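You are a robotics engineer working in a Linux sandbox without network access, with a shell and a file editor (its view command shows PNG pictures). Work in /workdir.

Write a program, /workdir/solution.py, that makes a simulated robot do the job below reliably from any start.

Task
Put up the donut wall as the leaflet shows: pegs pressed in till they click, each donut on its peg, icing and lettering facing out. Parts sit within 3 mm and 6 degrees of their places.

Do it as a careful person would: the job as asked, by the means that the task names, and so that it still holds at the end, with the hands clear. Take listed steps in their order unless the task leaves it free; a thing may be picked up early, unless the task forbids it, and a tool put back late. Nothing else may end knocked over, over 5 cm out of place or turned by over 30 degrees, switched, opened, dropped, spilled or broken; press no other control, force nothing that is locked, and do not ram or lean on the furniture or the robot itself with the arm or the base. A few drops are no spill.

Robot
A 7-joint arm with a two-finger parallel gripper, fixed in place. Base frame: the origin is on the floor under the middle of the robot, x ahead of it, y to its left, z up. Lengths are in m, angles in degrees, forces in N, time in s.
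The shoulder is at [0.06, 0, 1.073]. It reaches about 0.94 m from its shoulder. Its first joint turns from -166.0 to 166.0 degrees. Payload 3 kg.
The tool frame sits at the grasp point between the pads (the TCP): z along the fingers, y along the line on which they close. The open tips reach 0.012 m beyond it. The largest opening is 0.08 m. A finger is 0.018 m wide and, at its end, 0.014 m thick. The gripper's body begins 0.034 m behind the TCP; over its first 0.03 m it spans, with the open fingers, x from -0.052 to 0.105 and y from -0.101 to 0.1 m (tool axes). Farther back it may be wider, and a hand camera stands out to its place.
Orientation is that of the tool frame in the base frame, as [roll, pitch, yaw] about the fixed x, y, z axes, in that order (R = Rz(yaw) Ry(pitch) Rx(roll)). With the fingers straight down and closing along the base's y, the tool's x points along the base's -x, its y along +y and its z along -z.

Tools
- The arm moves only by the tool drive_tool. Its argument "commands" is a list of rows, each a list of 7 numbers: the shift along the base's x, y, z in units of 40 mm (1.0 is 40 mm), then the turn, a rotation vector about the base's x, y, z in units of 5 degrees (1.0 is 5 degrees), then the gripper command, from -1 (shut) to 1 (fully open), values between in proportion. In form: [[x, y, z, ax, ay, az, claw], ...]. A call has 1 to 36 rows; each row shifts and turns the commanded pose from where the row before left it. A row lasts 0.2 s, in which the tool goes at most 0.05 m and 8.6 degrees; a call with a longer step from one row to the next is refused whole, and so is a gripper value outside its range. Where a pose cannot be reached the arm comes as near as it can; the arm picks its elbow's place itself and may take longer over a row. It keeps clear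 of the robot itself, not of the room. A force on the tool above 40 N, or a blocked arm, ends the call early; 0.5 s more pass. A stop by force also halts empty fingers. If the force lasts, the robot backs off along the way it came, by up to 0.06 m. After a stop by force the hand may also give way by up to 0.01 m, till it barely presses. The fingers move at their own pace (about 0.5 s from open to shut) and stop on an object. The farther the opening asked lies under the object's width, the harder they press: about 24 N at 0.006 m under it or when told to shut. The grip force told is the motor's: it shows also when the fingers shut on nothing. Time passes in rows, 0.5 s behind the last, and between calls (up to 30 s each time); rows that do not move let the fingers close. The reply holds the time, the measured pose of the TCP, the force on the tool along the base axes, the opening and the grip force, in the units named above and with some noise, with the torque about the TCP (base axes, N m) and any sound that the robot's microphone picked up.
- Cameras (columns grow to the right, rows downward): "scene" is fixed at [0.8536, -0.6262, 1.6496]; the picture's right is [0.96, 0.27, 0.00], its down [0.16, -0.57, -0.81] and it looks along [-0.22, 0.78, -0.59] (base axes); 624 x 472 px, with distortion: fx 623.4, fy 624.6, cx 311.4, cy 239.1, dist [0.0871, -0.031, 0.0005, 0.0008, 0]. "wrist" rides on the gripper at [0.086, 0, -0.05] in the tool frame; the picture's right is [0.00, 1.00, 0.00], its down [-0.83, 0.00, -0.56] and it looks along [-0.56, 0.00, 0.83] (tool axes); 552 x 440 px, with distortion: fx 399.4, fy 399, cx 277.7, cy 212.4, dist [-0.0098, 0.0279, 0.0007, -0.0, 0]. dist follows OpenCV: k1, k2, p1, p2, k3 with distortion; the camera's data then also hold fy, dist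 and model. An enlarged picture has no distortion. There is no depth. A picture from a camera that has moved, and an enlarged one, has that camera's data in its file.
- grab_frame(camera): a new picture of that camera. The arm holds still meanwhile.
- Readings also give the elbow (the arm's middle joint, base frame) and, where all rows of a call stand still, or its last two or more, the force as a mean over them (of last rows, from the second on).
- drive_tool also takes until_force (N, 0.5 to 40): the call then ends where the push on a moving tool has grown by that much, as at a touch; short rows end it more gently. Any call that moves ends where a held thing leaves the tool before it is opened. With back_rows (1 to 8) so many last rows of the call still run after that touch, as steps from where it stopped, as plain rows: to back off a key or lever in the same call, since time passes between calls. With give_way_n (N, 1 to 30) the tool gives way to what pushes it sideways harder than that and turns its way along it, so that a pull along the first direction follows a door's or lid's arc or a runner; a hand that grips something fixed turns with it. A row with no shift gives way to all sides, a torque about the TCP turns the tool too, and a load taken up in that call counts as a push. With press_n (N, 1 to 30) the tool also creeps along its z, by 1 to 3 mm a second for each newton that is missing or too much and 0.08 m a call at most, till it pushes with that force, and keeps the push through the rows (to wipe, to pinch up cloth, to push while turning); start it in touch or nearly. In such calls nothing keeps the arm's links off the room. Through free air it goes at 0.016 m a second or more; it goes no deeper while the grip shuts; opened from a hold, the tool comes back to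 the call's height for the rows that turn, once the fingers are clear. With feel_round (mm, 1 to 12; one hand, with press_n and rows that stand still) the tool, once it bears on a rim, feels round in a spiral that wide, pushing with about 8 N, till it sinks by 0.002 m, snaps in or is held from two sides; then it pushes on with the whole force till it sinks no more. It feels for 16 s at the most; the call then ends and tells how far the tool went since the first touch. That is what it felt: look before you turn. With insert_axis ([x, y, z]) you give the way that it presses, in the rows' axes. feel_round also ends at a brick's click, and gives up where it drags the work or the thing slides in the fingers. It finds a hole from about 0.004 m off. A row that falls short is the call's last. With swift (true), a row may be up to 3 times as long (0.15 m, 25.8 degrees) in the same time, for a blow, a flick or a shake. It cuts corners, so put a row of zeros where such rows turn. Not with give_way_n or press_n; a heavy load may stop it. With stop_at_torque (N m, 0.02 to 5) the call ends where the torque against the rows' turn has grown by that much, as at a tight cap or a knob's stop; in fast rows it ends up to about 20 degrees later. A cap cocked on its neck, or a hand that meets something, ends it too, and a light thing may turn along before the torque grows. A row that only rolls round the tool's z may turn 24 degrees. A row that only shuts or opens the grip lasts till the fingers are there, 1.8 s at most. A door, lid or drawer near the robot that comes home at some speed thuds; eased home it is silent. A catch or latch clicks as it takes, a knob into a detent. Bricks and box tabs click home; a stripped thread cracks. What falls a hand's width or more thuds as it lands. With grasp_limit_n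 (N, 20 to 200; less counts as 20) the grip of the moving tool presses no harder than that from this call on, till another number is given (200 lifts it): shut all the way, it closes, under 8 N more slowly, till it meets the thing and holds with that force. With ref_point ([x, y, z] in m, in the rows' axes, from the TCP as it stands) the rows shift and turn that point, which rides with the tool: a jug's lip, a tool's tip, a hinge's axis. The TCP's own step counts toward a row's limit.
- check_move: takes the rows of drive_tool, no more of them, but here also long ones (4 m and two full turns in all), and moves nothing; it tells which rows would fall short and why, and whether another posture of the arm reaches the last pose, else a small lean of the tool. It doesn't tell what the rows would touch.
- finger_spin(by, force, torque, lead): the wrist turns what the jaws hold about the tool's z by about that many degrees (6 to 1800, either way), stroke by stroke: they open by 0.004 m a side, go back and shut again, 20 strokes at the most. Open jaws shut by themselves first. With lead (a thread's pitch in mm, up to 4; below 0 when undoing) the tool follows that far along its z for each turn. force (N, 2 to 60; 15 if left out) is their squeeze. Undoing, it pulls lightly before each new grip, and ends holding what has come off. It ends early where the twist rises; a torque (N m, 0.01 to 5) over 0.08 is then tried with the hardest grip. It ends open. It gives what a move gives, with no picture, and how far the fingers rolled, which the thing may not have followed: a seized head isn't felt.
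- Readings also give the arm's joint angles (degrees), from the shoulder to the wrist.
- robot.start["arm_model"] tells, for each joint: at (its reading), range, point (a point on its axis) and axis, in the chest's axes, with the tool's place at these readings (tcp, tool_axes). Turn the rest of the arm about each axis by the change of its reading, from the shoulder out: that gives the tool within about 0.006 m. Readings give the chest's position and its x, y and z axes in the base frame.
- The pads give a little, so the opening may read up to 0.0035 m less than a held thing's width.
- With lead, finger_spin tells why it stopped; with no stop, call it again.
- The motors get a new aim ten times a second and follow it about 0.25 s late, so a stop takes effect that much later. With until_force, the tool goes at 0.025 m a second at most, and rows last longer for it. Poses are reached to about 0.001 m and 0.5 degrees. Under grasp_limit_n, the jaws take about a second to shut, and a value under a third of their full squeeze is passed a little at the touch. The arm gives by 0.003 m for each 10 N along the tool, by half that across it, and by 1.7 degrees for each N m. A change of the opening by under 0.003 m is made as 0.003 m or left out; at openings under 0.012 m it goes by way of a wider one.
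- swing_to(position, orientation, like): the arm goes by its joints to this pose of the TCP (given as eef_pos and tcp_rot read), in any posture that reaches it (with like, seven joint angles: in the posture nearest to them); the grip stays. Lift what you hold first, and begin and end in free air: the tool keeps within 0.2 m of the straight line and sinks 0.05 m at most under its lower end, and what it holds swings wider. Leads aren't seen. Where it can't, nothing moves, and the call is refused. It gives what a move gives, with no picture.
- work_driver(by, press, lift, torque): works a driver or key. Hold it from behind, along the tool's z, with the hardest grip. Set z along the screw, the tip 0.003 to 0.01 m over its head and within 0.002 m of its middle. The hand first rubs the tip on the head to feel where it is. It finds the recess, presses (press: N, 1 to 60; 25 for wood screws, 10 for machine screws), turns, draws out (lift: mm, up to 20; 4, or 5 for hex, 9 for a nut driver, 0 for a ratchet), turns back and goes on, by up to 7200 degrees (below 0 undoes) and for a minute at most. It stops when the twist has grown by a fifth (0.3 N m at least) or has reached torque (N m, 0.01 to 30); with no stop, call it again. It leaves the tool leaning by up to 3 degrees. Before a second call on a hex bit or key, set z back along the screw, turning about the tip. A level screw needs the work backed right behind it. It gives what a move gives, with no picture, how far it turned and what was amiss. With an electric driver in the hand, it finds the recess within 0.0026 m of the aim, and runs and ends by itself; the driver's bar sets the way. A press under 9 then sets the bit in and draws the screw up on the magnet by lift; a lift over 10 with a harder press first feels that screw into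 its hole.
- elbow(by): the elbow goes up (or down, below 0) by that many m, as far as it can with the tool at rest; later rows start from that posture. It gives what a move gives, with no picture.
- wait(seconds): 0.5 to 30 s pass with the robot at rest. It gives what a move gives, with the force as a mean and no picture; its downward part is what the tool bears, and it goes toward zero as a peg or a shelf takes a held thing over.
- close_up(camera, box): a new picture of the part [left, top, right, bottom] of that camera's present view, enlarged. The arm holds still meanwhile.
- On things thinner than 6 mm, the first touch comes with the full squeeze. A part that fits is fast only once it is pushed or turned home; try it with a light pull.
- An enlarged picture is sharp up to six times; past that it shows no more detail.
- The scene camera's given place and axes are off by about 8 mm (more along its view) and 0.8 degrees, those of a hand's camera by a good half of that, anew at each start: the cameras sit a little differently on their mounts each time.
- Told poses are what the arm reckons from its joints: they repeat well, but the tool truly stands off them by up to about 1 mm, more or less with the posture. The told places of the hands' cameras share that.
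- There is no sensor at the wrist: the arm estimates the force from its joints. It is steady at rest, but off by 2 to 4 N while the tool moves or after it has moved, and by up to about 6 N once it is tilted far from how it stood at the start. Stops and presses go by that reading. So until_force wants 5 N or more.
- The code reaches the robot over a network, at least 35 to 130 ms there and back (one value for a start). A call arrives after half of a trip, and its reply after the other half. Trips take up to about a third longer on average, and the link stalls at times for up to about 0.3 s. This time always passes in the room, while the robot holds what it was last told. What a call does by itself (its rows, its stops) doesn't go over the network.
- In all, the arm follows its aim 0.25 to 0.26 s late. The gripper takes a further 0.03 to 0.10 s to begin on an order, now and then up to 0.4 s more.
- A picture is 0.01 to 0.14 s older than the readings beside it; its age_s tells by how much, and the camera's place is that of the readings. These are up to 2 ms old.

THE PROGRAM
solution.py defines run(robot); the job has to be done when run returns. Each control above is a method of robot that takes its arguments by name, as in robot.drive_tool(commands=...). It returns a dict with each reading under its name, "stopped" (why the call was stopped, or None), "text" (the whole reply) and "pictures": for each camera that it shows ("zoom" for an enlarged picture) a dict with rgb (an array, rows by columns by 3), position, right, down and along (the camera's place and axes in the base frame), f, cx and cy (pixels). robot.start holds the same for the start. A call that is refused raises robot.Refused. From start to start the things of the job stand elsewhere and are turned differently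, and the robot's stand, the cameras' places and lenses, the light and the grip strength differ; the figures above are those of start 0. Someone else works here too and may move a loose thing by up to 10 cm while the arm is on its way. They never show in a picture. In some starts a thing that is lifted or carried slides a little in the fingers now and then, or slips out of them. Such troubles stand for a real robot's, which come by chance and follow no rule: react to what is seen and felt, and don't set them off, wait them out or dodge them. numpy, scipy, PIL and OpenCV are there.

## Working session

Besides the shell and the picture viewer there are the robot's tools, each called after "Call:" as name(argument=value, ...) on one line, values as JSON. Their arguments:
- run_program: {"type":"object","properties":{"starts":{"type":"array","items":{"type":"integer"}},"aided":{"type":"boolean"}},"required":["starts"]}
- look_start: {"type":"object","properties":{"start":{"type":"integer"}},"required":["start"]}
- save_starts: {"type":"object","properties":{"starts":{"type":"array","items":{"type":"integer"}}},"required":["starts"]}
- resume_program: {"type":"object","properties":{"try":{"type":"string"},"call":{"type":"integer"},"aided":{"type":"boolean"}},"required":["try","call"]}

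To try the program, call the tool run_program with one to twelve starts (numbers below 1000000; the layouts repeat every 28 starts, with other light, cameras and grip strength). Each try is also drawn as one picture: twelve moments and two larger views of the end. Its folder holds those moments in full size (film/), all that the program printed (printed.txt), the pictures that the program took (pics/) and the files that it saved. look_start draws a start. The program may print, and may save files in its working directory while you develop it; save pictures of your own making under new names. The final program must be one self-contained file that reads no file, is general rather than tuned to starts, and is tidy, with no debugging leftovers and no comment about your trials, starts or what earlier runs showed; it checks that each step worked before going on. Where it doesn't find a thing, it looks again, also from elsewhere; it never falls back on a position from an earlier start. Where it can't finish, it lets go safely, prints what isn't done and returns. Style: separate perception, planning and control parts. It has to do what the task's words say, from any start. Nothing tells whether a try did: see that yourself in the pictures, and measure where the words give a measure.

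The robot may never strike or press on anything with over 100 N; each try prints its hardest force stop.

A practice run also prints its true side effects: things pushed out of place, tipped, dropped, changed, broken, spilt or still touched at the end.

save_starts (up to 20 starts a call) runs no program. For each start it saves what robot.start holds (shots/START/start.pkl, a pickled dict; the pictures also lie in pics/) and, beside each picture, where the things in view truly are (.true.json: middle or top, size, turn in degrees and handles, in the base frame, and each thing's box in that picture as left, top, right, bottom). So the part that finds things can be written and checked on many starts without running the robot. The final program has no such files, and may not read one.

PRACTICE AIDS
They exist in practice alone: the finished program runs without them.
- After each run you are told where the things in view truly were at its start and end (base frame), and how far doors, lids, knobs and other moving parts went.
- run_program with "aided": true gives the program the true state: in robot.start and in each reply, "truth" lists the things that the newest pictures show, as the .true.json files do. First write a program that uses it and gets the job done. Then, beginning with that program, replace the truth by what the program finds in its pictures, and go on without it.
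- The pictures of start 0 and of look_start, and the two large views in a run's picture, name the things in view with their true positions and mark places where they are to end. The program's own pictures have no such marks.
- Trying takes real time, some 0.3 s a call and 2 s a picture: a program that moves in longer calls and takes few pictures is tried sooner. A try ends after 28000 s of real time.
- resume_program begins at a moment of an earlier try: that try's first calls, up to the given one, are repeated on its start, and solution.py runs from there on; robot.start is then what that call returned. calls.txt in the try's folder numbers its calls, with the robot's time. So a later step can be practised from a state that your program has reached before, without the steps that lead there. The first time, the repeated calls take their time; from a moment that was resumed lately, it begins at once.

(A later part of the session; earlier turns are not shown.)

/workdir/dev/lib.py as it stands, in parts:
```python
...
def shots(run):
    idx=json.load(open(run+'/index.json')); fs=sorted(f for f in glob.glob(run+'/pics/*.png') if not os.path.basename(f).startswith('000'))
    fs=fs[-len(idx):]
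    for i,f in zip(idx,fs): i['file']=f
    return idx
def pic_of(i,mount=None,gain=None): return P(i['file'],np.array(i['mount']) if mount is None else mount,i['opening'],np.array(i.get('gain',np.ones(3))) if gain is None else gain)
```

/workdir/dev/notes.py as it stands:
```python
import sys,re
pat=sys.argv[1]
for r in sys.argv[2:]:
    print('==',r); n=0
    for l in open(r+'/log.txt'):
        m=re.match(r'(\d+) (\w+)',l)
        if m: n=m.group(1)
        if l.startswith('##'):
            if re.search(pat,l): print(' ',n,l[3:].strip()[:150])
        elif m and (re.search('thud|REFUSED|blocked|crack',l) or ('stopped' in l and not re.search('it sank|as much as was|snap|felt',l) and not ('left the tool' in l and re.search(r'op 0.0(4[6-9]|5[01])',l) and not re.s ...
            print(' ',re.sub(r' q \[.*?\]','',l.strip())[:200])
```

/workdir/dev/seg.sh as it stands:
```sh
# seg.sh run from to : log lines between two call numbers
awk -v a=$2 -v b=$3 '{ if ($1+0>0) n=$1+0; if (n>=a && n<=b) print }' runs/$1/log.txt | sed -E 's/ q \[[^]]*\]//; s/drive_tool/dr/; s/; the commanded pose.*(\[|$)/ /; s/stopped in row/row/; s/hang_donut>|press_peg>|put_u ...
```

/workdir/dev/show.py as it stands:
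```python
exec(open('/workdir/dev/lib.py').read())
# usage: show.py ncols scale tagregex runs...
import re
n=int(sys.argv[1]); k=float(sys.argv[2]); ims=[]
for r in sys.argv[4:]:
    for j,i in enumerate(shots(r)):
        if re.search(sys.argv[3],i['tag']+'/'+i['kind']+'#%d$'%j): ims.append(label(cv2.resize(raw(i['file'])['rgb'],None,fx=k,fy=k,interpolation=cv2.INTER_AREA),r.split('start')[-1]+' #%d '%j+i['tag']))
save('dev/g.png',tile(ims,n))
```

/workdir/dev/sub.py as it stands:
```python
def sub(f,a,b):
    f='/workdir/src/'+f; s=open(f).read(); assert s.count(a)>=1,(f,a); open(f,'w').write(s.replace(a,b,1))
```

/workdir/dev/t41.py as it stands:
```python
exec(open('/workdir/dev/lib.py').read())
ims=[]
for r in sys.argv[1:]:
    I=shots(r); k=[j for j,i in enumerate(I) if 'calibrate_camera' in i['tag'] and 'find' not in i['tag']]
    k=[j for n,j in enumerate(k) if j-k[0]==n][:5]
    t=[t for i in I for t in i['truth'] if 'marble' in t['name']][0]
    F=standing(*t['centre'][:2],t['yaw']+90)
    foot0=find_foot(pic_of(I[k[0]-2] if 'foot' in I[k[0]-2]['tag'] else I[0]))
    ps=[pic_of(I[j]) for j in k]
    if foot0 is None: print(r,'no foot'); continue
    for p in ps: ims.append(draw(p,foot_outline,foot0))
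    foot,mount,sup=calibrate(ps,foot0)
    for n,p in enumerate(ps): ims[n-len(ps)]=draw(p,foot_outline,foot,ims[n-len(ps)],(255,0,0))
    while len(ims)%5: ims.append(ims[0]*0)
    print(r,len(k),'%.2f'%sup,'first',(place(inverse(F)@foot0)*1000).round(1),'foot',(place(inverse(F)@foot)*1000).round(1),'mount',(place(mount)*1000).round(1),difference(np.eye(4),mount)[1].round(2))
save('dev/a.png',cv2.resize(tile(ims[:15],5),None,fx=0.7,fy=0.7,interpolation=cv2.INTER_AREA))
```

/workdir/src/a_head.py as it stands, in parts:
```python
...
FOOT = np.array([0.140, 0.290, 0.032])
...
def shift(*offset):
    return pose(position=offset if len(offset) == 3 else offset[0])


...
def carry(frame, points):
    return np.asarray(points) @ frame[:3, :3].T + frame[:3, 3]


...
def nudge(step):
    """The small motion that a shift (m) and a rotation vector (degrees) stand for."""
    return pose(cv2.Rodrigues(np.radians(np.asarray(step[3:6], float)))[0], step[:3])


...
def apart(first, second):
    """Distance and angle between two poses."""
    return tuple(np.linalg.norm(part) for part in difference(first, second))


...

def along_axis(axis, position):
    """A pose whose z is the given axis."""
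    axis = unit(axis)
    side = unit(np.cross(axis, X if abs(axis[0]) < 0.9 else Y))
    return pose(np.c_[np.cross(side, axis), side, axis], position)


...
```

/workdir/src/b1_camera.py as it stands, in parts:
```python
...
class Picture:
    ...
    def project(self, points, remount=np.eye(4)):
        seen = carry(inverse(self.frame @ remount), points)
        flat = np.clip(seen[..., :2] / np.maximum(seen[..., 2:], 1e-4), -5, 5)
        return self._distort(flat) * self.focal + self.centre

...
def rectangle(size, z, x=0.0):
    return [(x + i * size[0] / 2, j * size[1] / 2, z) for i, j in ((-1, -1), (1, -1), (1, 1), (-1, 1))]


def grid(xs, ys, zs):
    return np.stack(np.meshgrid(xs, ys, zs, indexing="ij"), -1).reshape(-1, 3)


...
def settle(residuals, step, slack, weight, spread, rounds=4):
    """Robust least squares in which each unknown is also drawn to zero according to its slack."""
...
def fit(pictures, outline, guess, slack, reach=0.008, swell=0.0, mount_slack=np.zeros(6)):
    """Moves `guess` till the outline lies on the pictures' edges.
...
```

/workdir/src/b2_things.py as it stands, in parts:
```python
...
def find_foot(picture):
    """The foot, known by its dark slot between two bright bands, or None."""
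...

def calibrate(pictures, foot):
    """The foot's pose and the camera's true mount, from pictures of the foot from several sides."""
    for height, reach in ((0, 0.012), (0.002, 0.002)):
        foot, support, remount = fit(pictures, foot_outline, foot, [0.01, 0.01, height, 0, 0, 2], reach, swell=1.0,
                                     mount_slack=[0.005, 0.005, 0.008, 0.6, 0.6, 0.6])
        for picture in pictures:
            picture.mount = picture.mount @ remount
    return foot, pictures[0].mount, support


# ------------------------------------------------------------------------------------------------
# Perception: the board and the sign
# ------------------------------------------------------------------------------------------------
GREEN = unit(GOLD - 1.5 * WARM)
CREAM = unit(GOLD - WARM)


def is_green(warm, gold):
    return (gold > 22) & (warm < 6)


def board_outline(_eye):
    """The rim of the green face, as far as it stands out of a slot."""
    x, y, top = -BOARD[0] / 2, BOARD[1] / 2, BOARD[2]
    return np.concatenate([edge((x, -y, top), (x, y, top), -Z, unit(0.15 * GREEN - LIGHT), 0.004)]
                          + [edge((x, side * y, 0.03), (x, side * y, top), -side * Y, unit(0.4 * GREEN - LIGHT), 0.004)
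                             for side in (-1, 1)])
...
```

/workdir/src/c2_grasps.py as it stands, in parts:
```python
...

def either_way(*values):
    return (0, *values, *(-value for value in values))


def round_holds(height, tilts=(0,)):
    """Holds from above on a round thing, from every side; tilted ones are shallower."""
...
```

View /workdir/dev/a.png

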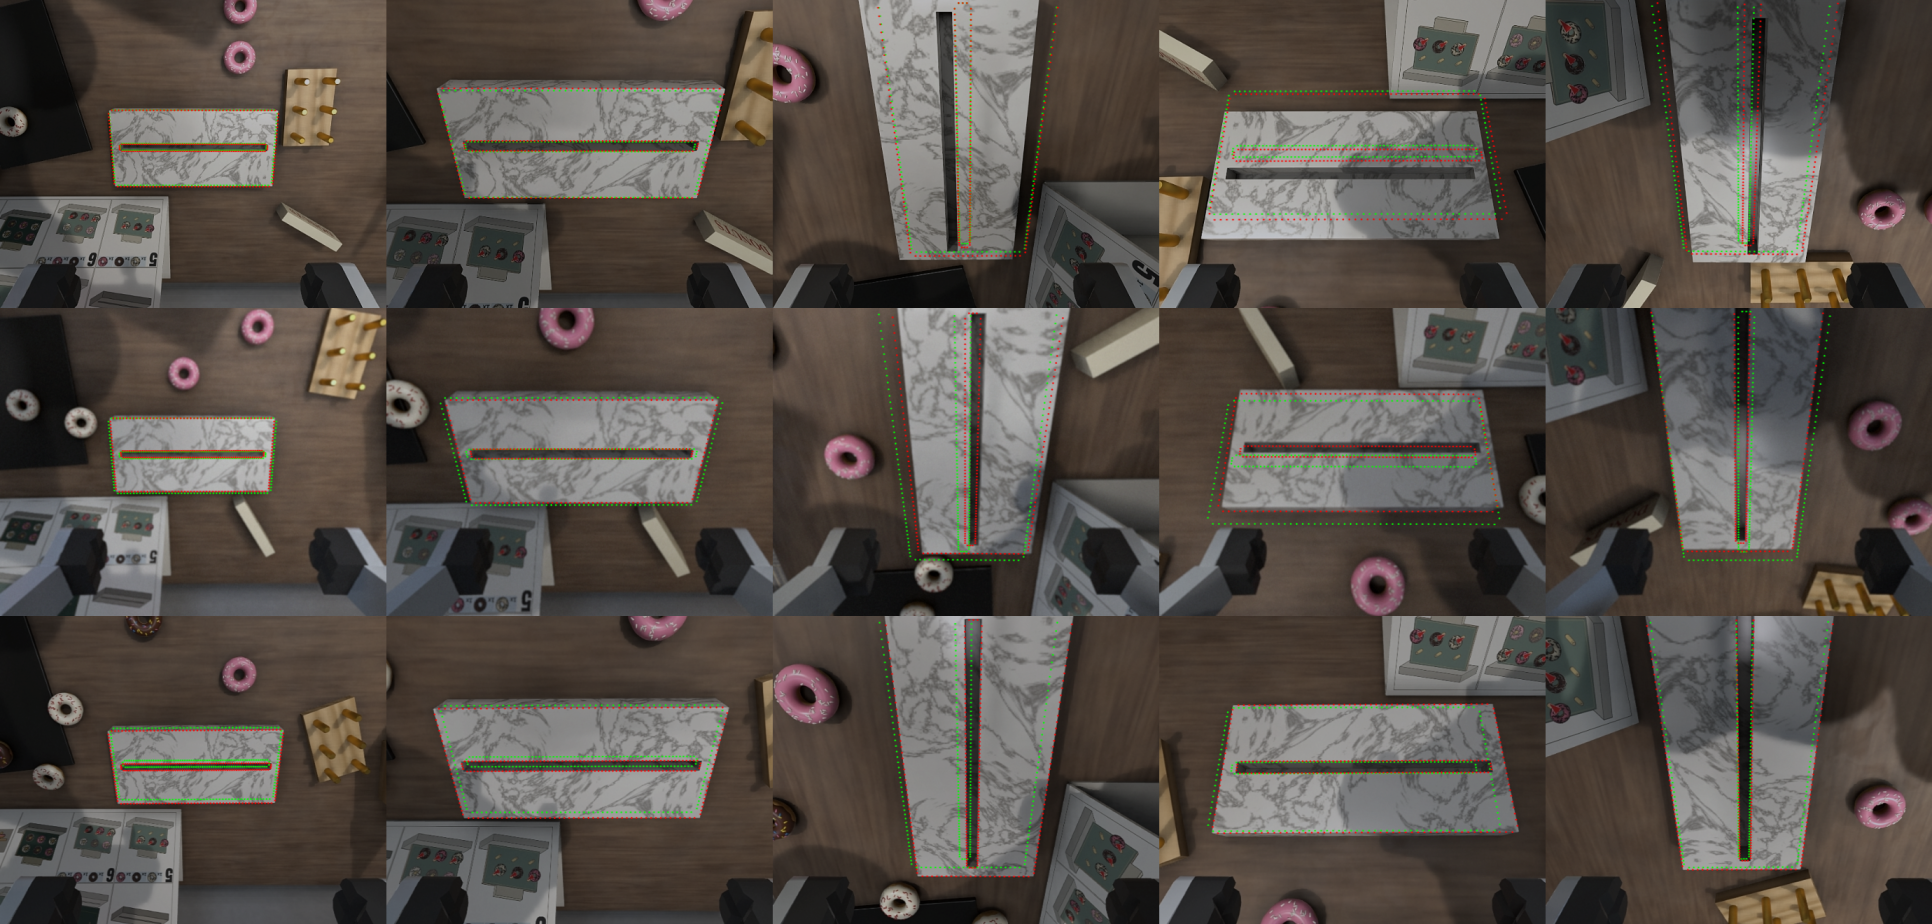

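```bash
cd /workdir && python - <<'EOF'
exec(open('dev/sub.py').read())
s=open('src/b2_things.py').read()
a=s.index('def calibrate(');b=s.index('# -----',a)
s=s[:a]+'''def calibrate(pictures, foot):
    """The foot's pose and the camera's true mount, from pictures of the foot from several sides.

    The foot is first fitted in each picture alone; the mount is what makes these fits agree.
    """
    mount_slack, corners = np.array([0.005, 0.005, 0.008, 0.6, 0.6, 0.6]), rectangle(FOOT, FOOT[2])
    seen = []
    for picture in pictures:
        fits = [fit([picture], foot_outline, foot @ shift(x, 0, 0), [0.02, 0.02, 0.015, 1, 1, 3], 0.025) for x in either_way(0.014)]
        alone, support, _ = max(fits, key=lambda result: result[1])
        seen.append((picture.project(carry(alone, corners)), support ** 4))

    def residuals(step):
        return np.concatenate([weight * (picture.project(carry(foot @ nudge(step[:6]), corners), nudge(step[6:])) - pixels).ravel()
                               for picture, (pixels, weight) in zip(pictures, seen)])

    step = settle(residuals, np.zeros(12), np.r_[0.015, 0.015, 0, 0, 0, 2, mount_slack], 1.0, 2.0, rounds=10)
    foot, remount = foot @ nudge(step[:6]), nudge(step[6:])
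    for reach in (0.005, 0.002):
        for picture in pictures:
            picture.mount = picture.mount @ remount
        foot, support, remount = fit(pictures, foot_outline, foot, [0.01, 0.01, 0.002, 0, 0, 2], reach, 1.0, mount_slack)
    return foot, pictures[0].mount @ remount, support


'''+s[b:]
open('src/b2_things.py','w').write(s)
sub('c2_grasps.py','''def either_way(*values):
    return (0, *values, *(-value for value in values))


''','')
sub('a_head.py','def along_axis(','''def either_way(*values):
    return (0, *values, *(-value for value in values))


def along_axis(''')
EOF
time python dev/t41.py runs/021_start{53,48,39,41,47,36,37,38,42,44}
cat > dev/t42.py <<'EOF'
exec(open('/workdir/dev/lib.py').read())
rng=np.random.default_rng(1)
for r in sys.argv[1:]:
    I=shots(r); k=[j for j,i in enumerate(I) if 'calibrate_camera' in i['tag'] and 'find' not in i['tag']]
    k=[j for n,j in enumerate(k) if j-k[0]==n][:5]
    foot,mount,sup=calibrate([pic_of(I[j]) for j in k],find_foot(pic_of(I[0])) if find_foot(pic_of(I[0])) is not None else find_foot(pic_of(I[1])))
    o=[]
    for n in range(4):
        m=mount@nudge(rng.standard_normal(6)*[.005,.005,.008,.5,.5,.5]*2)
        f0=find_foot(pic_of(I[k[0]],m))
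        if f0 is None: o.append('none'); continue
        f,m2,s=calibrate([pic_of(I[j],m) for j in k],f0); o.append('%.2f/%.1f/%.1f'%(s,apart(f,foot)[0]*1000,apart(m2,mount)[0]*1000))
    print(r,o)
EOF
python dev/t42.py runs/021_start{53,48,39,41,47,36,37,38,42,44}; grep -B3 -A3 "foot refit" runs/021_start{39,41}/log.txt | grep -E "PIC|refit" | head
```

```text
runs/021_start53 5 0.99 first [11.4 -2.6  0. ] foot [-1.6  0.3 -1. ] mount [ 1.7 -5.8  0.1] [0.95 0.03 0.24]
runs/021_start48 5 0.97 first [-8.5  3.5  0. ] foot [-0.4 -0.9  0.2] mount [-5.4  4.1 -8.8] [-0.59  0.13  0.08]
runs/021_start39 5 0.99 first [-4.3  5.7  0. ] foot [-0.6 -0.  -0.8] mount [-3.4 -1.4 13.6] [ 0.17 -0.23 -0.23]
runs/021_start41 5 1.00 first [-0.7 -1.   0. ] foot [-0.6 -0.2 -1.7] mount [-3.   0.9 -5.7] [-0.01  0.3  -0.19]
runs/021_start47 5 0.99 first [-1.4  1.4  0. ] foot [-0.4 -0.4 -0.7] mount [-0.3  2.3 -2.5] [ 0.15 -0.13  0.2 ]
runs/021_start36 5 0.99 first [-0.1  5.2  0. ] foot [ 0.   0.2 -2.2] mount [ 0.1 -0.7  5.1] [ 0.17 -0.56  0.  ]
runs/021_start37 5 0.99 first [-4.5 -3.6  0. ] foot [ 0.2 -0.2 -0.9] mount [-0.7  2.  -0.1] [-0.3   0.35 -0.31]
runs/021_start38 5 1.00 first [-1.4  2.7  0. ] foot [-0.8  1.3 -0.8] mount [-2.3  0.2  1. ] [-0.01  0.06  0.1 ]
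runs/021_start42 5 0.99 first [-8.2 -0.9  0. ] foot [ 1.  -0.1 -1.2] mount [5.  0.3 8.7] [-0.4  -0.38  0.2 ]
runs/021_start44 5 0.99 first [2.  3.2 0. ] foot [ 0.9 -0.4 -0.9] mount [-3.3  2.1  0.6] [ 0.32  0.02 -0.16]
runs/021_start53 ['0.99/0.0/0.0', '0.99/0.0/0.0', '0.99/0.0/0.0', '0.99/0.0/0.0']
runs/021_start48 ['0.56/27.4/27.8', '0.55/33.0/31.2', '0.57/21.5/21.3', '0.97/0.0/0.0']
runs/021_start39 ['0.99/0.0/0.0', 'none', '0.99/0.0/0.0', '0.99/0.0/0.0']
runs/021_start41 ['1.00/0.0/0.0', '1.00/0.0/0.0', '1.00/0.0/0.0', '1.00/0.0/0.0']
runs/021_start47 ['0.99/0.0/0.0', '0.99/0.0/0.0', '0.99/0.0/0.0', '0.99/0.0/0.0']
runs/021_start36 ['0.54/45.5/40.0', '0.99/0.0/0.0', '0.99/0.0/0.0', '0.60/17.6/18.1']
runs/021_start37 ['0.99/0.0/0.0', '0.99/0.0/0.0', 'none', '0.99/0.0/0.0']
runs/021_start38 ['1.00/0.0/0.0', '1.00/0.0/0.0', '0.64/6.8/5.5', '1.00/0.0/0.0']
runs/021_start42 ['0.58/25.4/23.2', 'none', '0.61/17.0/15.4', '0.99/0.0/0.0']
runs/021_start44 ['0.99/0.0/0.0', '0.99/0.0/0.0', '0.62/10.6/10.0', '0.99/0.0/0.0']
runs/021_start39/log.txt-37 PIC #11 put_up_board
runs/021_start39/log.txt:## foot refit 0.0 [0. 0. 0.]
runs/021_start39/log.txt-70 PIC #20 put_up_board
runs/021_start39/log.txt:## foot refit 0.0 [0. 0. 0.]
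runs/021_start41/log.txt-49 PIC #13 put_up_board
runs/021_start41/log.txt:## foot refit 0.0 [0. 0. 0.]
runs/021_start41/log.txt-101 PIC #28 put_up_board
runs/021_start41/log.txt:## foot refit 0.0 [0. 0. 0.]
runs/021_start41/log.txt-152 PIC #43 put_up_board
runs/021_start41/log.txt:## foot refit 0.0 [0. 0. 0.]
real	0m20.428s
user	0m21.065s
sys	0m0.383s
```

```bash
cd /workdir && python - <<'EOF'
exec(open('dev/sub.py').read())
sub('b2_things.py','''    seen = []
    for picture in pictures:
        fits = [fit([picture], foot_outline, foot @ shift(x, 0, 0), [0.02, 0.02, 0.015, 1, 1, 3], 0.025) for x in either_way(0.014)]
        alone, support, _ = max(fits, key=lambda result: result[1])
        seen.append((picture.project(carry(alone, corners)), support ** 4))
''','''    seen = []
    for picture in pictures:
        fits = []
        for offset in sorted(grid(either_way(0.015, 0.03), either_way(0.025), [0]), key=np.linalg.norm):
            fits.append(fit([picture], foot_outline, foot @ shift(offset), [0.02, 0.02, 0.02, 1, 1, 3], 0.025))
            if fits[-1][1] > 0.9:
                break
        alone, support, _ = max(fits, key=lambda result: result[1])
        seen.append((picture.project(carry(alone, corners)), support ** 4))
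''')
EOF
python dev/t42.py runs/021_start{48,36,38,42,44}; sh dev/seg.sh 021_start41 20 38 200; sh dev/seg.sh 021_start47 20 42 200; python dev/show.py 4 0.8 'sign' runs/021_start41; cp dev/g.png dev/a.png;  python dev/show.py 4 0.7 'ready_sign|put_up_sign.*#(1[6-9]|2[01])' runs/021_start47
```

```text
runs/021_start48 ['0.97/0.0/0.0', '0.97/0.0/0.0', '0.97/0.0/0.0', '0.97/0.0/0.0']
runs/021_start36 ['0.65/7.2/7.5', '0.99/0.0/0.0', '0.99/0.0/0.0', '0.99/0.0/0.0']
runs/021_start38 ['1.00/0.0/0.0', '1.00/0.0/0.0', '1.00/0.0/0.0', '1.00/0.0/0.0']
runs/021_start42 ['0.99/0.0/0.0', '0.99/0.0/0.0', '0.99/0.0/0.0', '0.99/0.0/0.0']
runs/021_start44 ['0.99/0.0/0.0', '0.99/0.0/0.0', '0.99/0.0/0.0', '0.99/0.0/0.0']
20 swing_to  t 29 p [0.5223, 0.5856, 0.8914] F [-1.5, -1.2, 1.4] op 0.0799 g 0.1  
21 PIC #8 ready_sign>find_the_sign>view
22 swing_to  t 33 p [0.4858, 0.331, 1.1696] F [0.8, -0.4, -0.3] op 0.0799 g 0.1  
23 PIC #9 ready_sign>fetch_sign>free_spot>survey>view
24 swing_to  t 36 p [0.5048, 0.6259, 0.8292] F [-0.1, -1.0, -0.6] op 0.0799 g 0.0  
25 PIC #10 ready_sign>fetch_sign>take_sign
26 dr  t 37 p [0.5043, 0.6244, 0.8002] F [0.1, -0.6, -0.5] op 0.0751 g 0.0  
27 dr {'until_force': 9} t 39 p [0.5036, 0.6249, 0.7698] F [-0.2, -0.8, 1.2] op 0.0751 g 0.2  
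28 dr  t 40 p [0.5037, 0.6249, 0.7699] F [-0.2, -0.8, 1.1] op 0.0751 g 0.1  
29 dr  t 41 p [0.5037, 0.6249, 0.7699] F [-0.6, -1.3, 1.6] op 0.0201 g 38.7  
30 dr  t 42 p [0.5046, 0.6238, 0.82] F [-1.6, 0.3, -1.4] op 0.0201 g 38.7  
31 swing_to  t 44 p [0.532, 0.4647, 0.8664] F [-1.5, 0.5, -0.3] op 0.0201 g 39.1  
32 swing_to  t 46 p [0.4876, 0.3198, 0.8296] F [-1.0, 0.8, -0.9] op 0.0201 g 39.8  
33 dr  t 47 p [0.4875, 0.32, 0.7899] F [0.6, -1.2, 2.0] op 0.0201 g 38.7  
34 dr {'until_force': 6} t 48 p [0.4881, 0.3206, 0.7868] F [-0.2, -0.9, 0.5] op 0.0201 g 39.1 row 4: the force on the tool changed by as much as was aske 
35 dr  t 49 p [0.488, 0.3205, 0.7868] F [-0.4, -0.8, 1.1] op 0.0422 g 0.1  
36 dr  t 51 p [0.4876, 0.32, 0.8471] F [0.0, -0.6, -0.7] op 0.0422 g 0.0  
37 swing_to  t 53 p [0.4378, 0.6097, 1.0479] F [2.1, -0.7, 0.3] op 0.0422 g 0.0  
38 PIC #11 board>see_board>view
## board seen [ 17.3 441.3   0. ] [  0.    0.  102.9]
20 PIC #7 ready_sign>find_the_sign>survey>view
21 swing_to  t 32 p [0.5924, 0.5873, 0.8794] F [-1.5, -0.1, -0.2] op 0.0799 g 0.0  
22 PIC #8 ready_sign>find_the_sign>view
23 swing_to  t 35 p [0.5025, 0.5024, 1.0673] F [1.6, 0.5, -0.6] op 0.0799 g 0.1  
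24 swing_to  t 37 p [0.4161, 0.3285, 1.1694] F [2.8, -0.3, 0.4] op 0.0799 g 0.1  
25 PIC #9 ready_sign>fetch_sign>free_spot>survey>view
26 swing_to  t 40 p [0.5314, 0.5354, 1.0438] F [-0.9, 0.6, -0.1] op 0.0799 g 0.0  
27 swing_to  t 42 p [0.5974, 0.6329, 0.8216] F [-3.5, -0.7, -0.8] op 0.0799 g 0.0  
28 PIC #10 ready_sign>fetch_sign>take_sign
29 dr  t 44 p [0.6112, 0.6404, 0.7956] F [-1.2, -0.2, 0.1] op 0.0749 g 0.0  
30 dr {'until_force': 9} t 46 p [0.6249, 0.646, 0.7695] F [-2.0, -2.1, -1.8] op 0.0749 g 0.0  
31 dr  t 46 p [0.6249, 0.6462, 0.7697] F [-2.1, -2.1, -1.8] op 0.0749 g 0.1  
32 dr  t 48 p [0.6248, 0.6462, 0.77] F [-3.4, -2.7, 0.5] op 0.0202 g 43.4  
33 dr  t 50 p [0.625, 0.6471, 0.8196] F [-2.9, -0.6, -1.6] op 0.0202 g 43.0  
34 swing_to  t 52 p [0.4573, 0.5766, 0.9106] F [-0.9, -0.7, -0.1] op 0.0202 g 43.6  
35 swing_to  t 54 p [0.2735, 0.4376, 0.8296] F [1.2, 0.6, 0.1] op 0.0202 g 43.2  
36 dr  t 55 p [0.2738, 0.438, 0.7902] F [1.3, -1.5, 0.1] op 0.0202 g 42.7  
37 dr {'until_force': 6} t 57 p [0.2742, 0.4386, 0.7809] F [0.6, -1.5, 3.0] op 0.0202 g 43.4 row 4: the force on the tool changed by as much as was aske 
38 dr  t 58 p [0.2742, 0.4386, 0.781] F [1.1, -0.2, -0.4] op 0.0421 g 0.1  
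39 dr  t 60 p [0.2741, 0.4632, 0.8358] F [2.8, -0.7, -0.3] op 0.0421 g 0.0  
40 swing_to  t 62 p [0.2801, 0.5879, 1.1031] F [-0.8, 1.2, 0.5] op 0.0421 g 0.0  
41 PIC #11 board>see_board>view
## board seen [-69.  420.1   0. ] [ 0.   0.  74.4]
42 swing_to  t 65 p [0.2104, 0.7118, 0.9975] F [-0.1, 0.1, 0.0] op 0.0421 g 0.0  
```

View /workdir/dev/a.png

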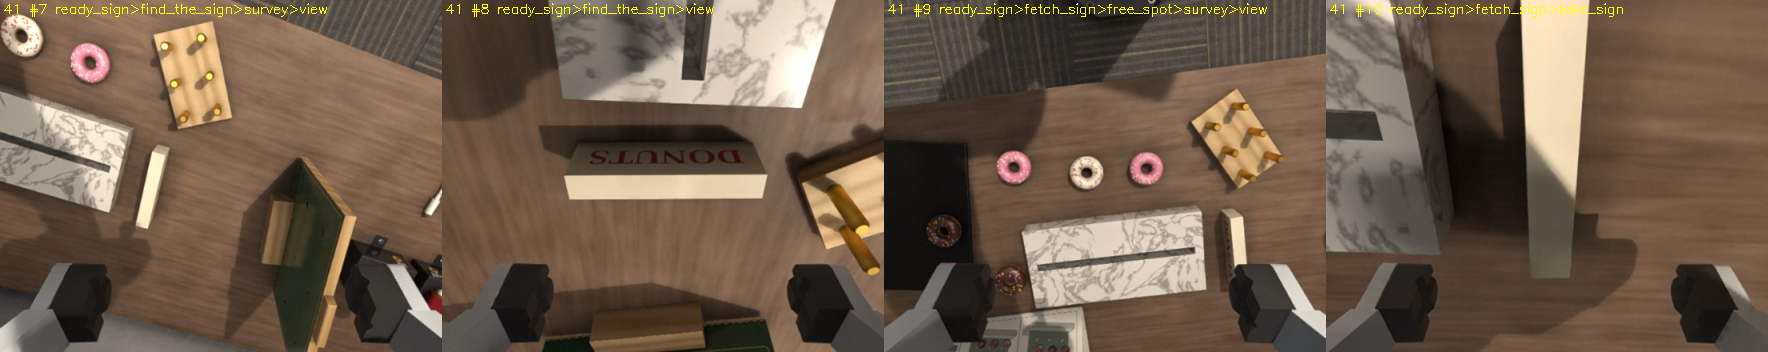

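View /workdir/dev/g.png

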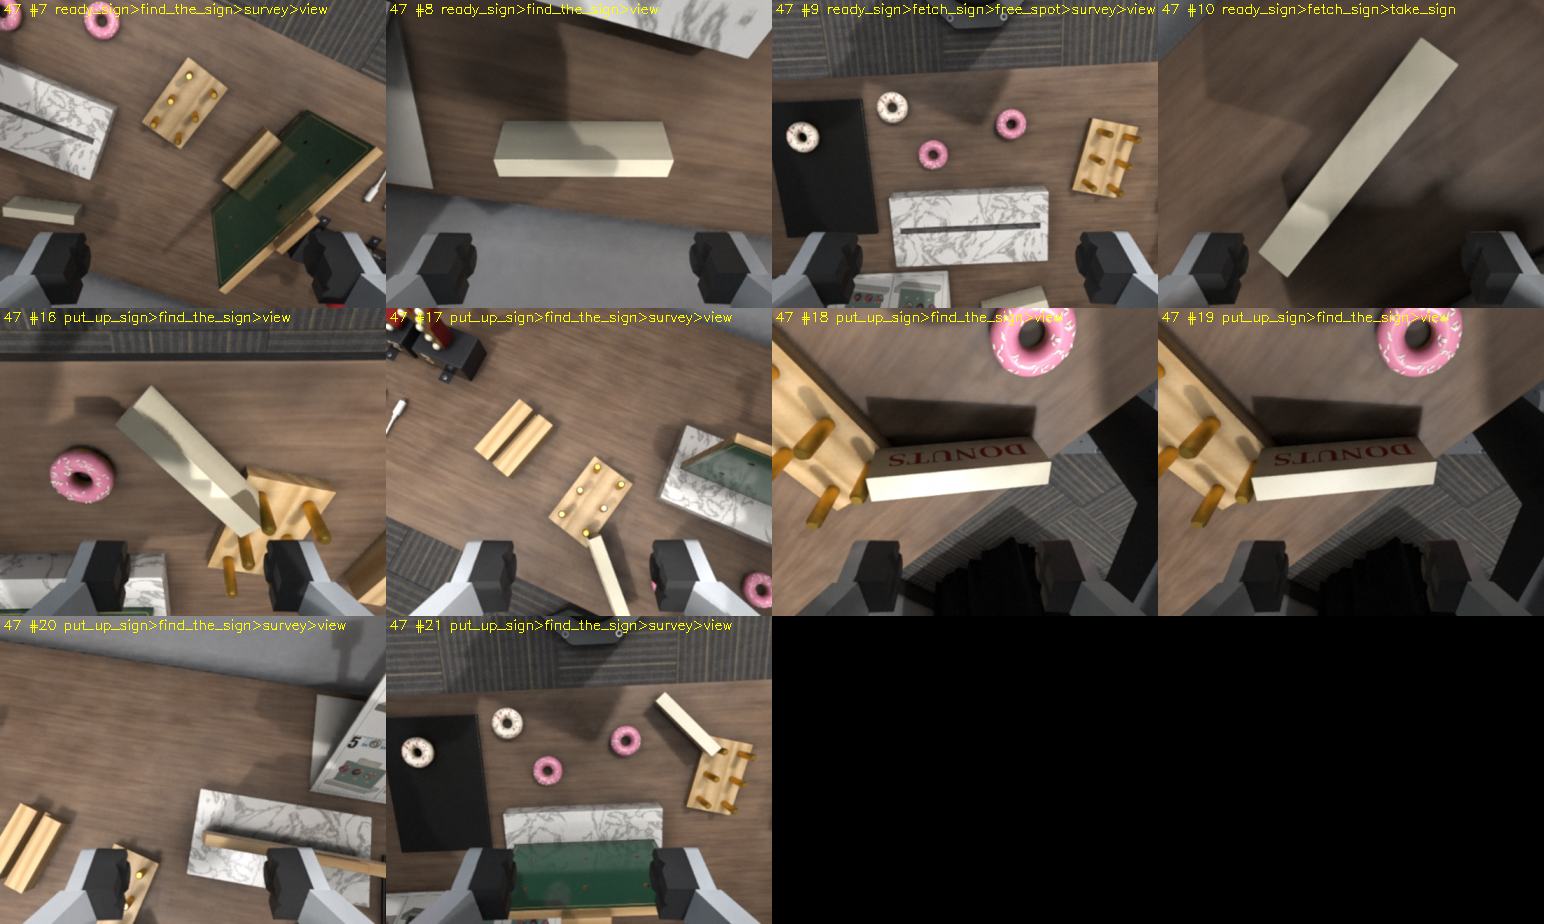

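```bash
cd /workdir && python dev/score.py runs/021_start{36,37,38,42,44}; python dev/notes.py ': |FAIL|donut \d|lean' runs/021_start{36,38,42,44} | cut -c1-190
```

```text
021_start36 foot moved 0.2 | board [-1. -0. -0.] tilt 91 | sign [-3. -0. -0.] t1
     [ p93 d93 y-8 out0.0 z-2.0] [ p93 d93 y-10 out-1.0 z-3.0] [ p93 d93 y-5 out-1.0 z-3.0] [ p93 d93 y1 out-2.0 z-3.0] [ p92 d92 y-5 out-1.0 z-3.0] [ p93 d93 y30 out-2.0 z-3.0]
021_start37 foot moved 0.3 | board [-2. -0. -0.] tilt 91 | sign [-3. -0. -0.] t1
     [ p92 d92 y0 out-0.7 z-2.0] [ p94 d94 y3 out-1.4 z-3.0] [ p93 d93 y-3 out-0.7 z-3.0] [3 NO DONUT] [ p91 d91 y0 out-1.4 z-2.0] [ p92 d91 y-1 out-1.4 z-2.0]
021_start38 foot moved 1.6 | board [-1. -1. -0.] tilt 91 | sign [-4. -1. -0.] t1
     [ p92 d92 y1 out-1.4 z-2.0] [ p93 d93 y2 out-3.5 z-3.0] [ p94 d94 y-15 out-0.7 z-3.0] [ p93 d93 y-6 out-2.1 z-3.0] [ p92 d92 y15 out-2.1 z-2.0] [ p92 d92 y-3 out-1.4 z-2.0]
021_start42 foot moved 1.0 | board [-0. -0. -0.] tilt 90 | sign [-2. -0. -0.] t0
     [ p92 d91 y6 out-1.4 z-2.0] [ p92 d92 y-1 out-1.4 z-2.0] [ p91 d92 y-2 out-0.7 z-3.0] [ p91 d91 y-1 out0.0 z-2.0] [ p90 d90 y1 out0.0 z-3.0] [ p91 d91 y-1 out-1.4 z-2.0]
021_start44 foot moved 1.0 | board [-2.  0. -0.] tilt 91 | sign [-3.  0. -0.] t1
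     [ p92 d92 y-13 out0.0 z-2.0] [ p92 d92 y1 out0.0 z-2.0] [ p92 d92 y3 out0.0 z-2.0] [ p92 d92 y3 out-0.7 z-2.0] [ p91 d91 y2 out-1.4 z-3.0] [ p94 d94 y9 out-2.1 z-3.0]
== runs/021_start36
  43 put_up_board: the arm did not get to where it was sent
  63 put_up_board: the arm did not get to where it was sent
  84 put_up_board: the arm did not get to where it was sent
  340 drive_tool  t 488 p [0.3944, -0.126, 0.7594] F [0.1, 0.9, 0.1] op 0.0449 g 4.7 stopped in row 1: the held thing left the tool; the commanded pose is
  343 swing_to  t 492 p [0.5301, 0.1062, 0.9886] F [0.5, 4.1, 0.9] op 0.0476 g 0.0  ['heard: thud']
  344 hang_donut: it slipped out of the fingers
  387 hang_donut: the donut is out of reach
  453 hang_donut: the donut is out of reach
  464 hang_donut: the donut is out of reach
  474 hang_donut: the donut is out of reach
  484 hang_donut: the donut is out of reach
  494 hang_donut: the donut is out of reach
  504 hang_donut: the donut is out of reach
  510 donut 0 [-0.2  0.5  0.6] [-0.3 -1.5  0. ]
  510 donut 1 [-0.3  0.3  2.7] [-5.1 -3.1  0. ]
  510 donut 2 [ 0.  -0.2 -0. ] [ 0.4 -0.5  0. ]
  510 donut 3 [ 0.5  0.5 -4.2] [-0.3 -3.2 -0. ]
  510 donut 4 [1.1 0.2 0.8] [ 0.2 -2.9  0. ]
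  510 lean -0.64
  559 hang_donut: the donut is out of reach
  569 hang_donut: the donut is out of reach
  583 drive_tool  t 824 p [0.6014, -0.0635, 0.7528] F [0.6, 1.9, 0.6] op 0.0472 g 0.0 stopped in row 1: the held thing left the tool; the commanded pose is
  586 drive_tool  t 825 p [0.6011, -0.0633, 0.7565] F [0.2, 1.0, 0.2] op 0.0433 g 3.3 stopped in row 1: the held thing left the tool; the commanded pose is
  607 donut 0 [-0.5  0.4  0.5] [-0.2 -1.6  0. ]
  607 donut 1 [-0.4 -0.1  0.5] [-0.9 -1.3  0. ]
  607 donut 2 [-0.4 -0.1 -0.4] [ 0.3 -0.2 -0. ]
  607 donut 3 [ 0.5  0.4 -0.6] [ 0.8 -1.7 -0. ]
  607 donut 4 [0.7 0.  0.4] [ 0.  -3.3 -0. ]
  607 donut 5 [-0.5  0.2 -1.8] [1.3 0.8 0. ]
  607 lean -0.84
== runs/021_start38
  318 swing_to  t 463 p [0.4484, 0.2474, 0.9827] F [1.1, 3.8, -2.7] op 0.0461 g 0.1  ['heard: thud']
  319 hang_donut: it slipped out of the fingers
  424 donut 0 [ 0.1 -0.1  2.3] [-1. -1.  0.]
  424 donut 1 [-0.1  0.1  3.4] [-1.5  1.2 -0. ]
  424 donut 2 [0.1 0.3 1.7] [ 0.9 -1.3  0. ]
  424 donut 3 [0.6 0.3 1.8] [-0.4 -0.8 -0. ]
  424 donut 4 [1.3 0.2 2.5] [-0.7 -1.6  0. ]
  424 donut 5 [1.1 0.1 1.8] [ 0.5 -1.5  0. ]
  424 lean -0.19
  469 drive_tool  t 657 p [0.4518, 0.3821, 0.9039] F [1.2, 6.9, -0.9] op 0.0444 g 2.6 stopped in row 1: the held thing left the tool; the commanded pose is
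  486 drive_tool  t 680 p [0.3336, 0.5037, 0.8292] F [1.2, 5.4, -2.8] op 0.0420 g 17.6 stopped in row 1: the held thing left the tool; the commanded pose is
  531 donut 0 [0.  0.2 0.5] [-1.1 -0.8 -0. ]
  531 donut 1 [ 0.   0.4 -1.5] [-0.9  2.4 -0. ]
  531 donut 2 [-0.1  0.5  0.4] [-2.2  0.8  0. ]
  531 donut 3 [ 0.1  0.5 -0.7] [ 0.1  1.  -0. ]
  531 donut 4 [ 1.2  0.7 -0.4] [-1.7 -2.   0. ]
  531 donut 5 [ 0.9  0.2 -0.6] [-0. -3.  0.]
  531 lean -0.8
== runs/021_start42
  404 donut 0 [ 0.3  0.3 -0. ] [-0.6 -1.2  0. ]
  404 donut 1 [-0.1 -0.2  1.2] [ 0.8 -0.1  0. ]
  404 donut 2 [ 0.5 -0.   0.1] [-1.  -1.1  0. ]
  404 donut 3 [ 0.9  0.3 -2. ] [ 0.3 -0.5  0. ]
  404 donut 4 [2.1 0.4 0.6] [ 0.9 -1.2 -0. ]
  404 donut 5 [ 1.4  0.3 -0.4] [ 2.  -2.3  0. ]
  404 lean -0.2
  445 donut 0 [ 0.2  0.3 -0.2] [-0.7 -1.1 -0. ]
  445 donut 1 [ 0.2 -0.7  0.2] [-1.3 -0.4  0. ]
  445 donut 2 [ 0.4 -0.2  0. ] [-1.2 -0.8  0. ]
  445 donut 3 [0.6 0.4 0.1] [ 0.  -0.5  0. ]
  445 donut 4 [1.8 0.4 0.4] [ 0.3 -0.8  0. ]
  445 donut 5 [ 1.3  0.3 -0.5] [ 1.8 -2.8  0. ]
  445 lean -0.42
== runs/021_start44
  152 REFUSED swing_to it found no way there; nothing moved
  250 drive_tool  t 372 p [0.4524, 0.0129, 0.7592] F [0.5, 0.2, -1.8] op 0.0468 g 0.3 stopped in row 1: the held thing left the tool; the commanded pose is
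  252 drive_tool  t 373 p [0.4524, 0.0128, 0.7645] F [-2.0, 0.6, -2.2] op 0.0468 g 0.0 stopped in row 2: the held thing left the tool; the commanded pose is
  254 drive_tool  t 375 p [0.4524, 0.0127, 0.7791] F [-0.5, 1.7, -1.9] op 0.0464 g 0.1 stopped in row 3: the held thing left the tool; the commanded pose is
  255 hang_donut: it slipped out of the fingers
  274 drive_tool  t 401 p [0.5338, 0.0847, 0.7898] F [-1.4, 0.9, -2.1] op 0.0464 g 0.0 stopped in row 4: the held thing left the tool; the commanded pose is
  275 hang_donut: it slipped out of the fingers
  292 drive_tool  t 424 p [0.4543, 0.0142, 0.7588] F [-1.0, 1.5, -0.8] op 0.0464 g 0.3 stopped in row 1: the held thing left the tool; the commanded pose is
  293 drive_tool  t 426 p [0.4543, 0.0141, 0.7588] F [-1.1, 1.6, -0.6] op 0.0392 g 14.2 stopped in row 1: the held thing left the tool; the commanded pose is
  296 hang_donut: it slipped out of the fingers
  314 drive_tool  t 447 p [0.5354, 0.0847, 0.7623] F [0.2, 0.0, -1.8] op 0.0456 g 4.4 stopped in row 1: the held thing left the tool; the commanded pose is
  338 drive_tool  t 481 p [0.3815, 0.1548, 0.7549] F [0.3, 1.1, -1.1] op 0.0468 g 0.0 stopped in row 1: the held thing left the tool; the commanded pose is
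  341 drive_tool  t 482 p [0.3814, 0.1548, 0.7567] F [-0.2, -0.1, -0.5] op 0.0432 g 0.1 stopped in row 1: the held thing left the tool; the commanded pose is
  398 drive_tool  t 561 p [0.7024, 0.1444, 0.7604] F [-0.8, 0.8, -1.1] op 0.0448 g 2.6 stopped in row 1: the held thing left the tool; the commanded pose is
  401 hang_donut: it slipped out of the fingers
  417 drive_tool  t 584 p [0.7024, 0.1451, 0.7608] F [0.2, 0.4, -2.1] op 0.0452 g 3.8 stopped in row 1: the held thing left the tool; the commanded pose is
  439 hang_donut: the donut is not where it was
  445 hang_donut: the donut is not where it was
  454 hang_donut: the fingers met something
  460 hang_donut: the donut is not where it was
  473 drive_tool  t 676 p [0.4618, 0.0094, 0.7585] F [-0.7, 0.3, -1.6] op 0.0468 g 0.1 stopped in row 1: the held thing left the tool; the commanded pose is
  474 drive_tool  t 677 p [0.4617, 0.0093, 0.7585] F [-0.3, 0.9, -1.9] op 0.0424 g 3.7 stopped in row 1: the held thing left the tool; the commanded pose is
  494 donut 0 [0.1 0.2 0.1] [-1.4 -0.2 -0. ]
  494 donut 1 [-0.4  0.1  0.6] [-0.1 -1.5  0. ]
  494 donut 2 [-0.8 -0.7 -0.9] [ 2.6  4.6 -0. ]
  494 donut 3 [ 0.5  0.3 -0.3] [-1.2 -0.9  0. ]
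  494 donut 4 [ 1.5  0.1 -0. ] [1.8 1.  0. ]
  494 donut 5 [0.9 0.8 8.2] [-4.7  5.1  0. ]
  494 lean -0.48
  504 drive_tool  t 719 p [0.5199, 0.2381, 0.8288] F [-4.6, 3.7, 2.4] op 0.0428 g 1.9 stopped in row 1: the held thing left the tool; the commanded pose is
  522 donut 0 [ 0.1  0.2 -0. ] [-1.4 -0.5  0. ]
  522 donut 1 [-0.3  0.   0.6] [-0.2 -1.  -0. ]
  522 donut 2 [-0.4 -0.1 -0.4] [ 2.1  4.4 -0. ]
  522 donut 3 [ 0.5  0.2 -0.2] [-1.1 -1.   0. ]
  522 donut 4 [1.5 0.1 0.1] [ 1.6  0.9 -0. ]
  522 donut 5 [ 1.1 -0.5 -0.1] [-3.4  5.  -0. ]
  522 lean -0.86
```

```bash
cd /workdir && python dev/notes.py ': |FAIL' runs/021_start37 | cut -c1-150 | head -40; for r in 36 38 42 44; do grep -E "clasp" runs/021_start$r/log.txt | cut -c9- | tr '\n' ';'; echo; done; grep -E "slid" runs/021_start42/log.txt | cut -c8- | tr '\n' ';'
```

```text
== runs/021_start37
  259 drive_tool  t 404 p [0.6953, 0.2755, 0.7608] F [1.8, -0.7, -0.7] op 0.0470 g 0.2 stopped in row 1: the held thing left the tool; the commanded p
  262 drive_tool  t 406 p [0.6953, 0.2755, 0.7608] F [1.8, -0.7, -0.7] op 0.0444 g 3.4 stopped in row 1: the held thing left the tool; the commanded p
  329 hang_donut: no white donut was found
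  377 hang_donut: no white donut was found
  425 hang_donut: no white donut was found
  473 hang_donut: no white donut was found
  521 hang_donut: no white donut was found
  569 hang_donut: no white donut was found
  617 hang_donut: no white donut was found
  665 hang_donut: no white donut was found
  713 hang_donut: no white donut was found
  761 hang_donut: no white donut was found
  809 hang_donut: no white donut was found
  857 hang_donut: no white donut was found
  956 drive_tool  t 1070 p [0.4258, 0.3976, 0.7551] F [0.6, -0.8, 2.9] op 0.0414 g 11.9 stopped in row 1: the held thing left the tool; the commanded 
  960 hang_donut: it slipped out of the fingers
  1044 hang_donut: no white donut was found
  1092 hang_donut: no white donut was found
  1140 hang_donut: no white donut was found
  1188 hang_donut: no white donut was found
  1236 hang_donut: no white donut was found
  1284 hang_donut: no white donut was found
 0.048 5.7;#45 true_up>hang_donut>take_donut>clasp; 0.0472 4.4;#53 true_up>hang_donut>take_donut>clasp; 0.046 8.8;#62 true_up>hang_donut>take_donut>clasp; 0.0476 2.8;#70 true_up>hang_donut>take_donut>clasp; 0.048 4.9;#81 true_up>hang_donut>take_donut>clasp; 0.0476 2.9;#89 true_up>hang_donut>take_donut>clasp; 0.0472 2.8;#115 true_up>move_donut>clasp; 0.0472 2.7;#119 true_up>move_donut>clasp; 0.0433 3.3;#130 true_up>hang_donut>take_donut>clasp;
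 0.0467 3.2;#35 true_up>hang_donut>take_donut>clasp; 0.0473 1.5;#43 true_up>hang_donut>take_donut>clasp; 0.047 2.9;#50 true_up>hang_donut>take_donut>clasp; 0.0476 2.9;#58 true_up>hang_donut>take_donut>clasp; 0.047 3.3;#67 true_up>hang_donut>take_donut>clasp; 0.0461 3.6;#74 true_up>hang_donut>take_donut>clasp; 0.0467 2.7;#82 true_up>hang_donut>take_donut>clasp; 0.0473 3.1;#90 true_up>move_donut>clasp; 0.0467 2.3;#93 true_up>move_donut>clasp; 0.0444 2.6;#96 true_up>move_donut>clasp; 0.042 17.6;#99 true_up>move_donut>clasp; 0.0473 2.0;#103 true_up>move_donut>clasp; 0.047 2.2;#106 true_up>move_donut>clasp;
 0.0477 4.1;#38 true_up>hang_donut>take_donut>clasp; 0.0477 3.0;#45 true_up>hang_donut>take_donut>clasp; 0.0477 3.1;#52 true_up>hang_donut>take_donut>clasp; 0.0481 3.4;#59 true_up>hang_donut>take_donut>clasp; 0.0477 2.8;#66 true_up>hang_donut>take_donut>clasp; 0.0481 4.8;#74 true_up>hang_donut>take_donut>clasp; 0.0474 3.1;#83 true_up>move_donut>clasp; 0.0477 4.2;#86 true_up>move_donut>clasp;
 0.0472 3.4;#35 true_up>hang_donut>take_donut>clasp; 0.046 5.6;#42 true_up>hang_donut>take_donut>clasp; 0.046 1.8;#51 true_up>hang_donut>take_donut>clasp; 0.0392 14.2;#59 true_up>hang_donut>take_donut>clasp; 0.0464 6.0;#66 true_up>hang_donut>take_donut>clasp; 0.0432 8.0;#74 true_up>hang_donut>take_donut>clasp; 0.046 4.0;#82 true_up>hang_donut>take_donut>clasp; 0.0448 2.6;#89 true_up>hang_donut>take_donut>clasp; 0.0452 3.8;#97 true_up>hang_donut>take_donut>clasp; 0.0424 3.7;#116 true_up>hang_donut>take_donut>clasp; 0.0428 1.9;#124 true_up>move_donut>clasp;
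 [ 1.   0.  -1.6] 0.93; [ 1.   0.  -1.6] 0.94; [0.2 0.2 0. ] 0.95; [0.2 0.2 0. ] 0.96; [0. 0. 0.] 0.97; [0. 0. 0.] 0.98; [0.4 0.3 0.4] 0.98; [0.4 0.3 0.4] 0.98; [ 0.5 -0.7 -2.2] 0.98; [  3.6   1.4 -11.4] 0.26; [ 0.1 -2.3 -1.2] 0.96; [-1.1 -2.5 -1.2] 0.96; [-1.1 -2.6 -1.8] 0.96; [0. 0. 0.] 1.0; [  8.2   0.7 -13.6] 0.24;
```

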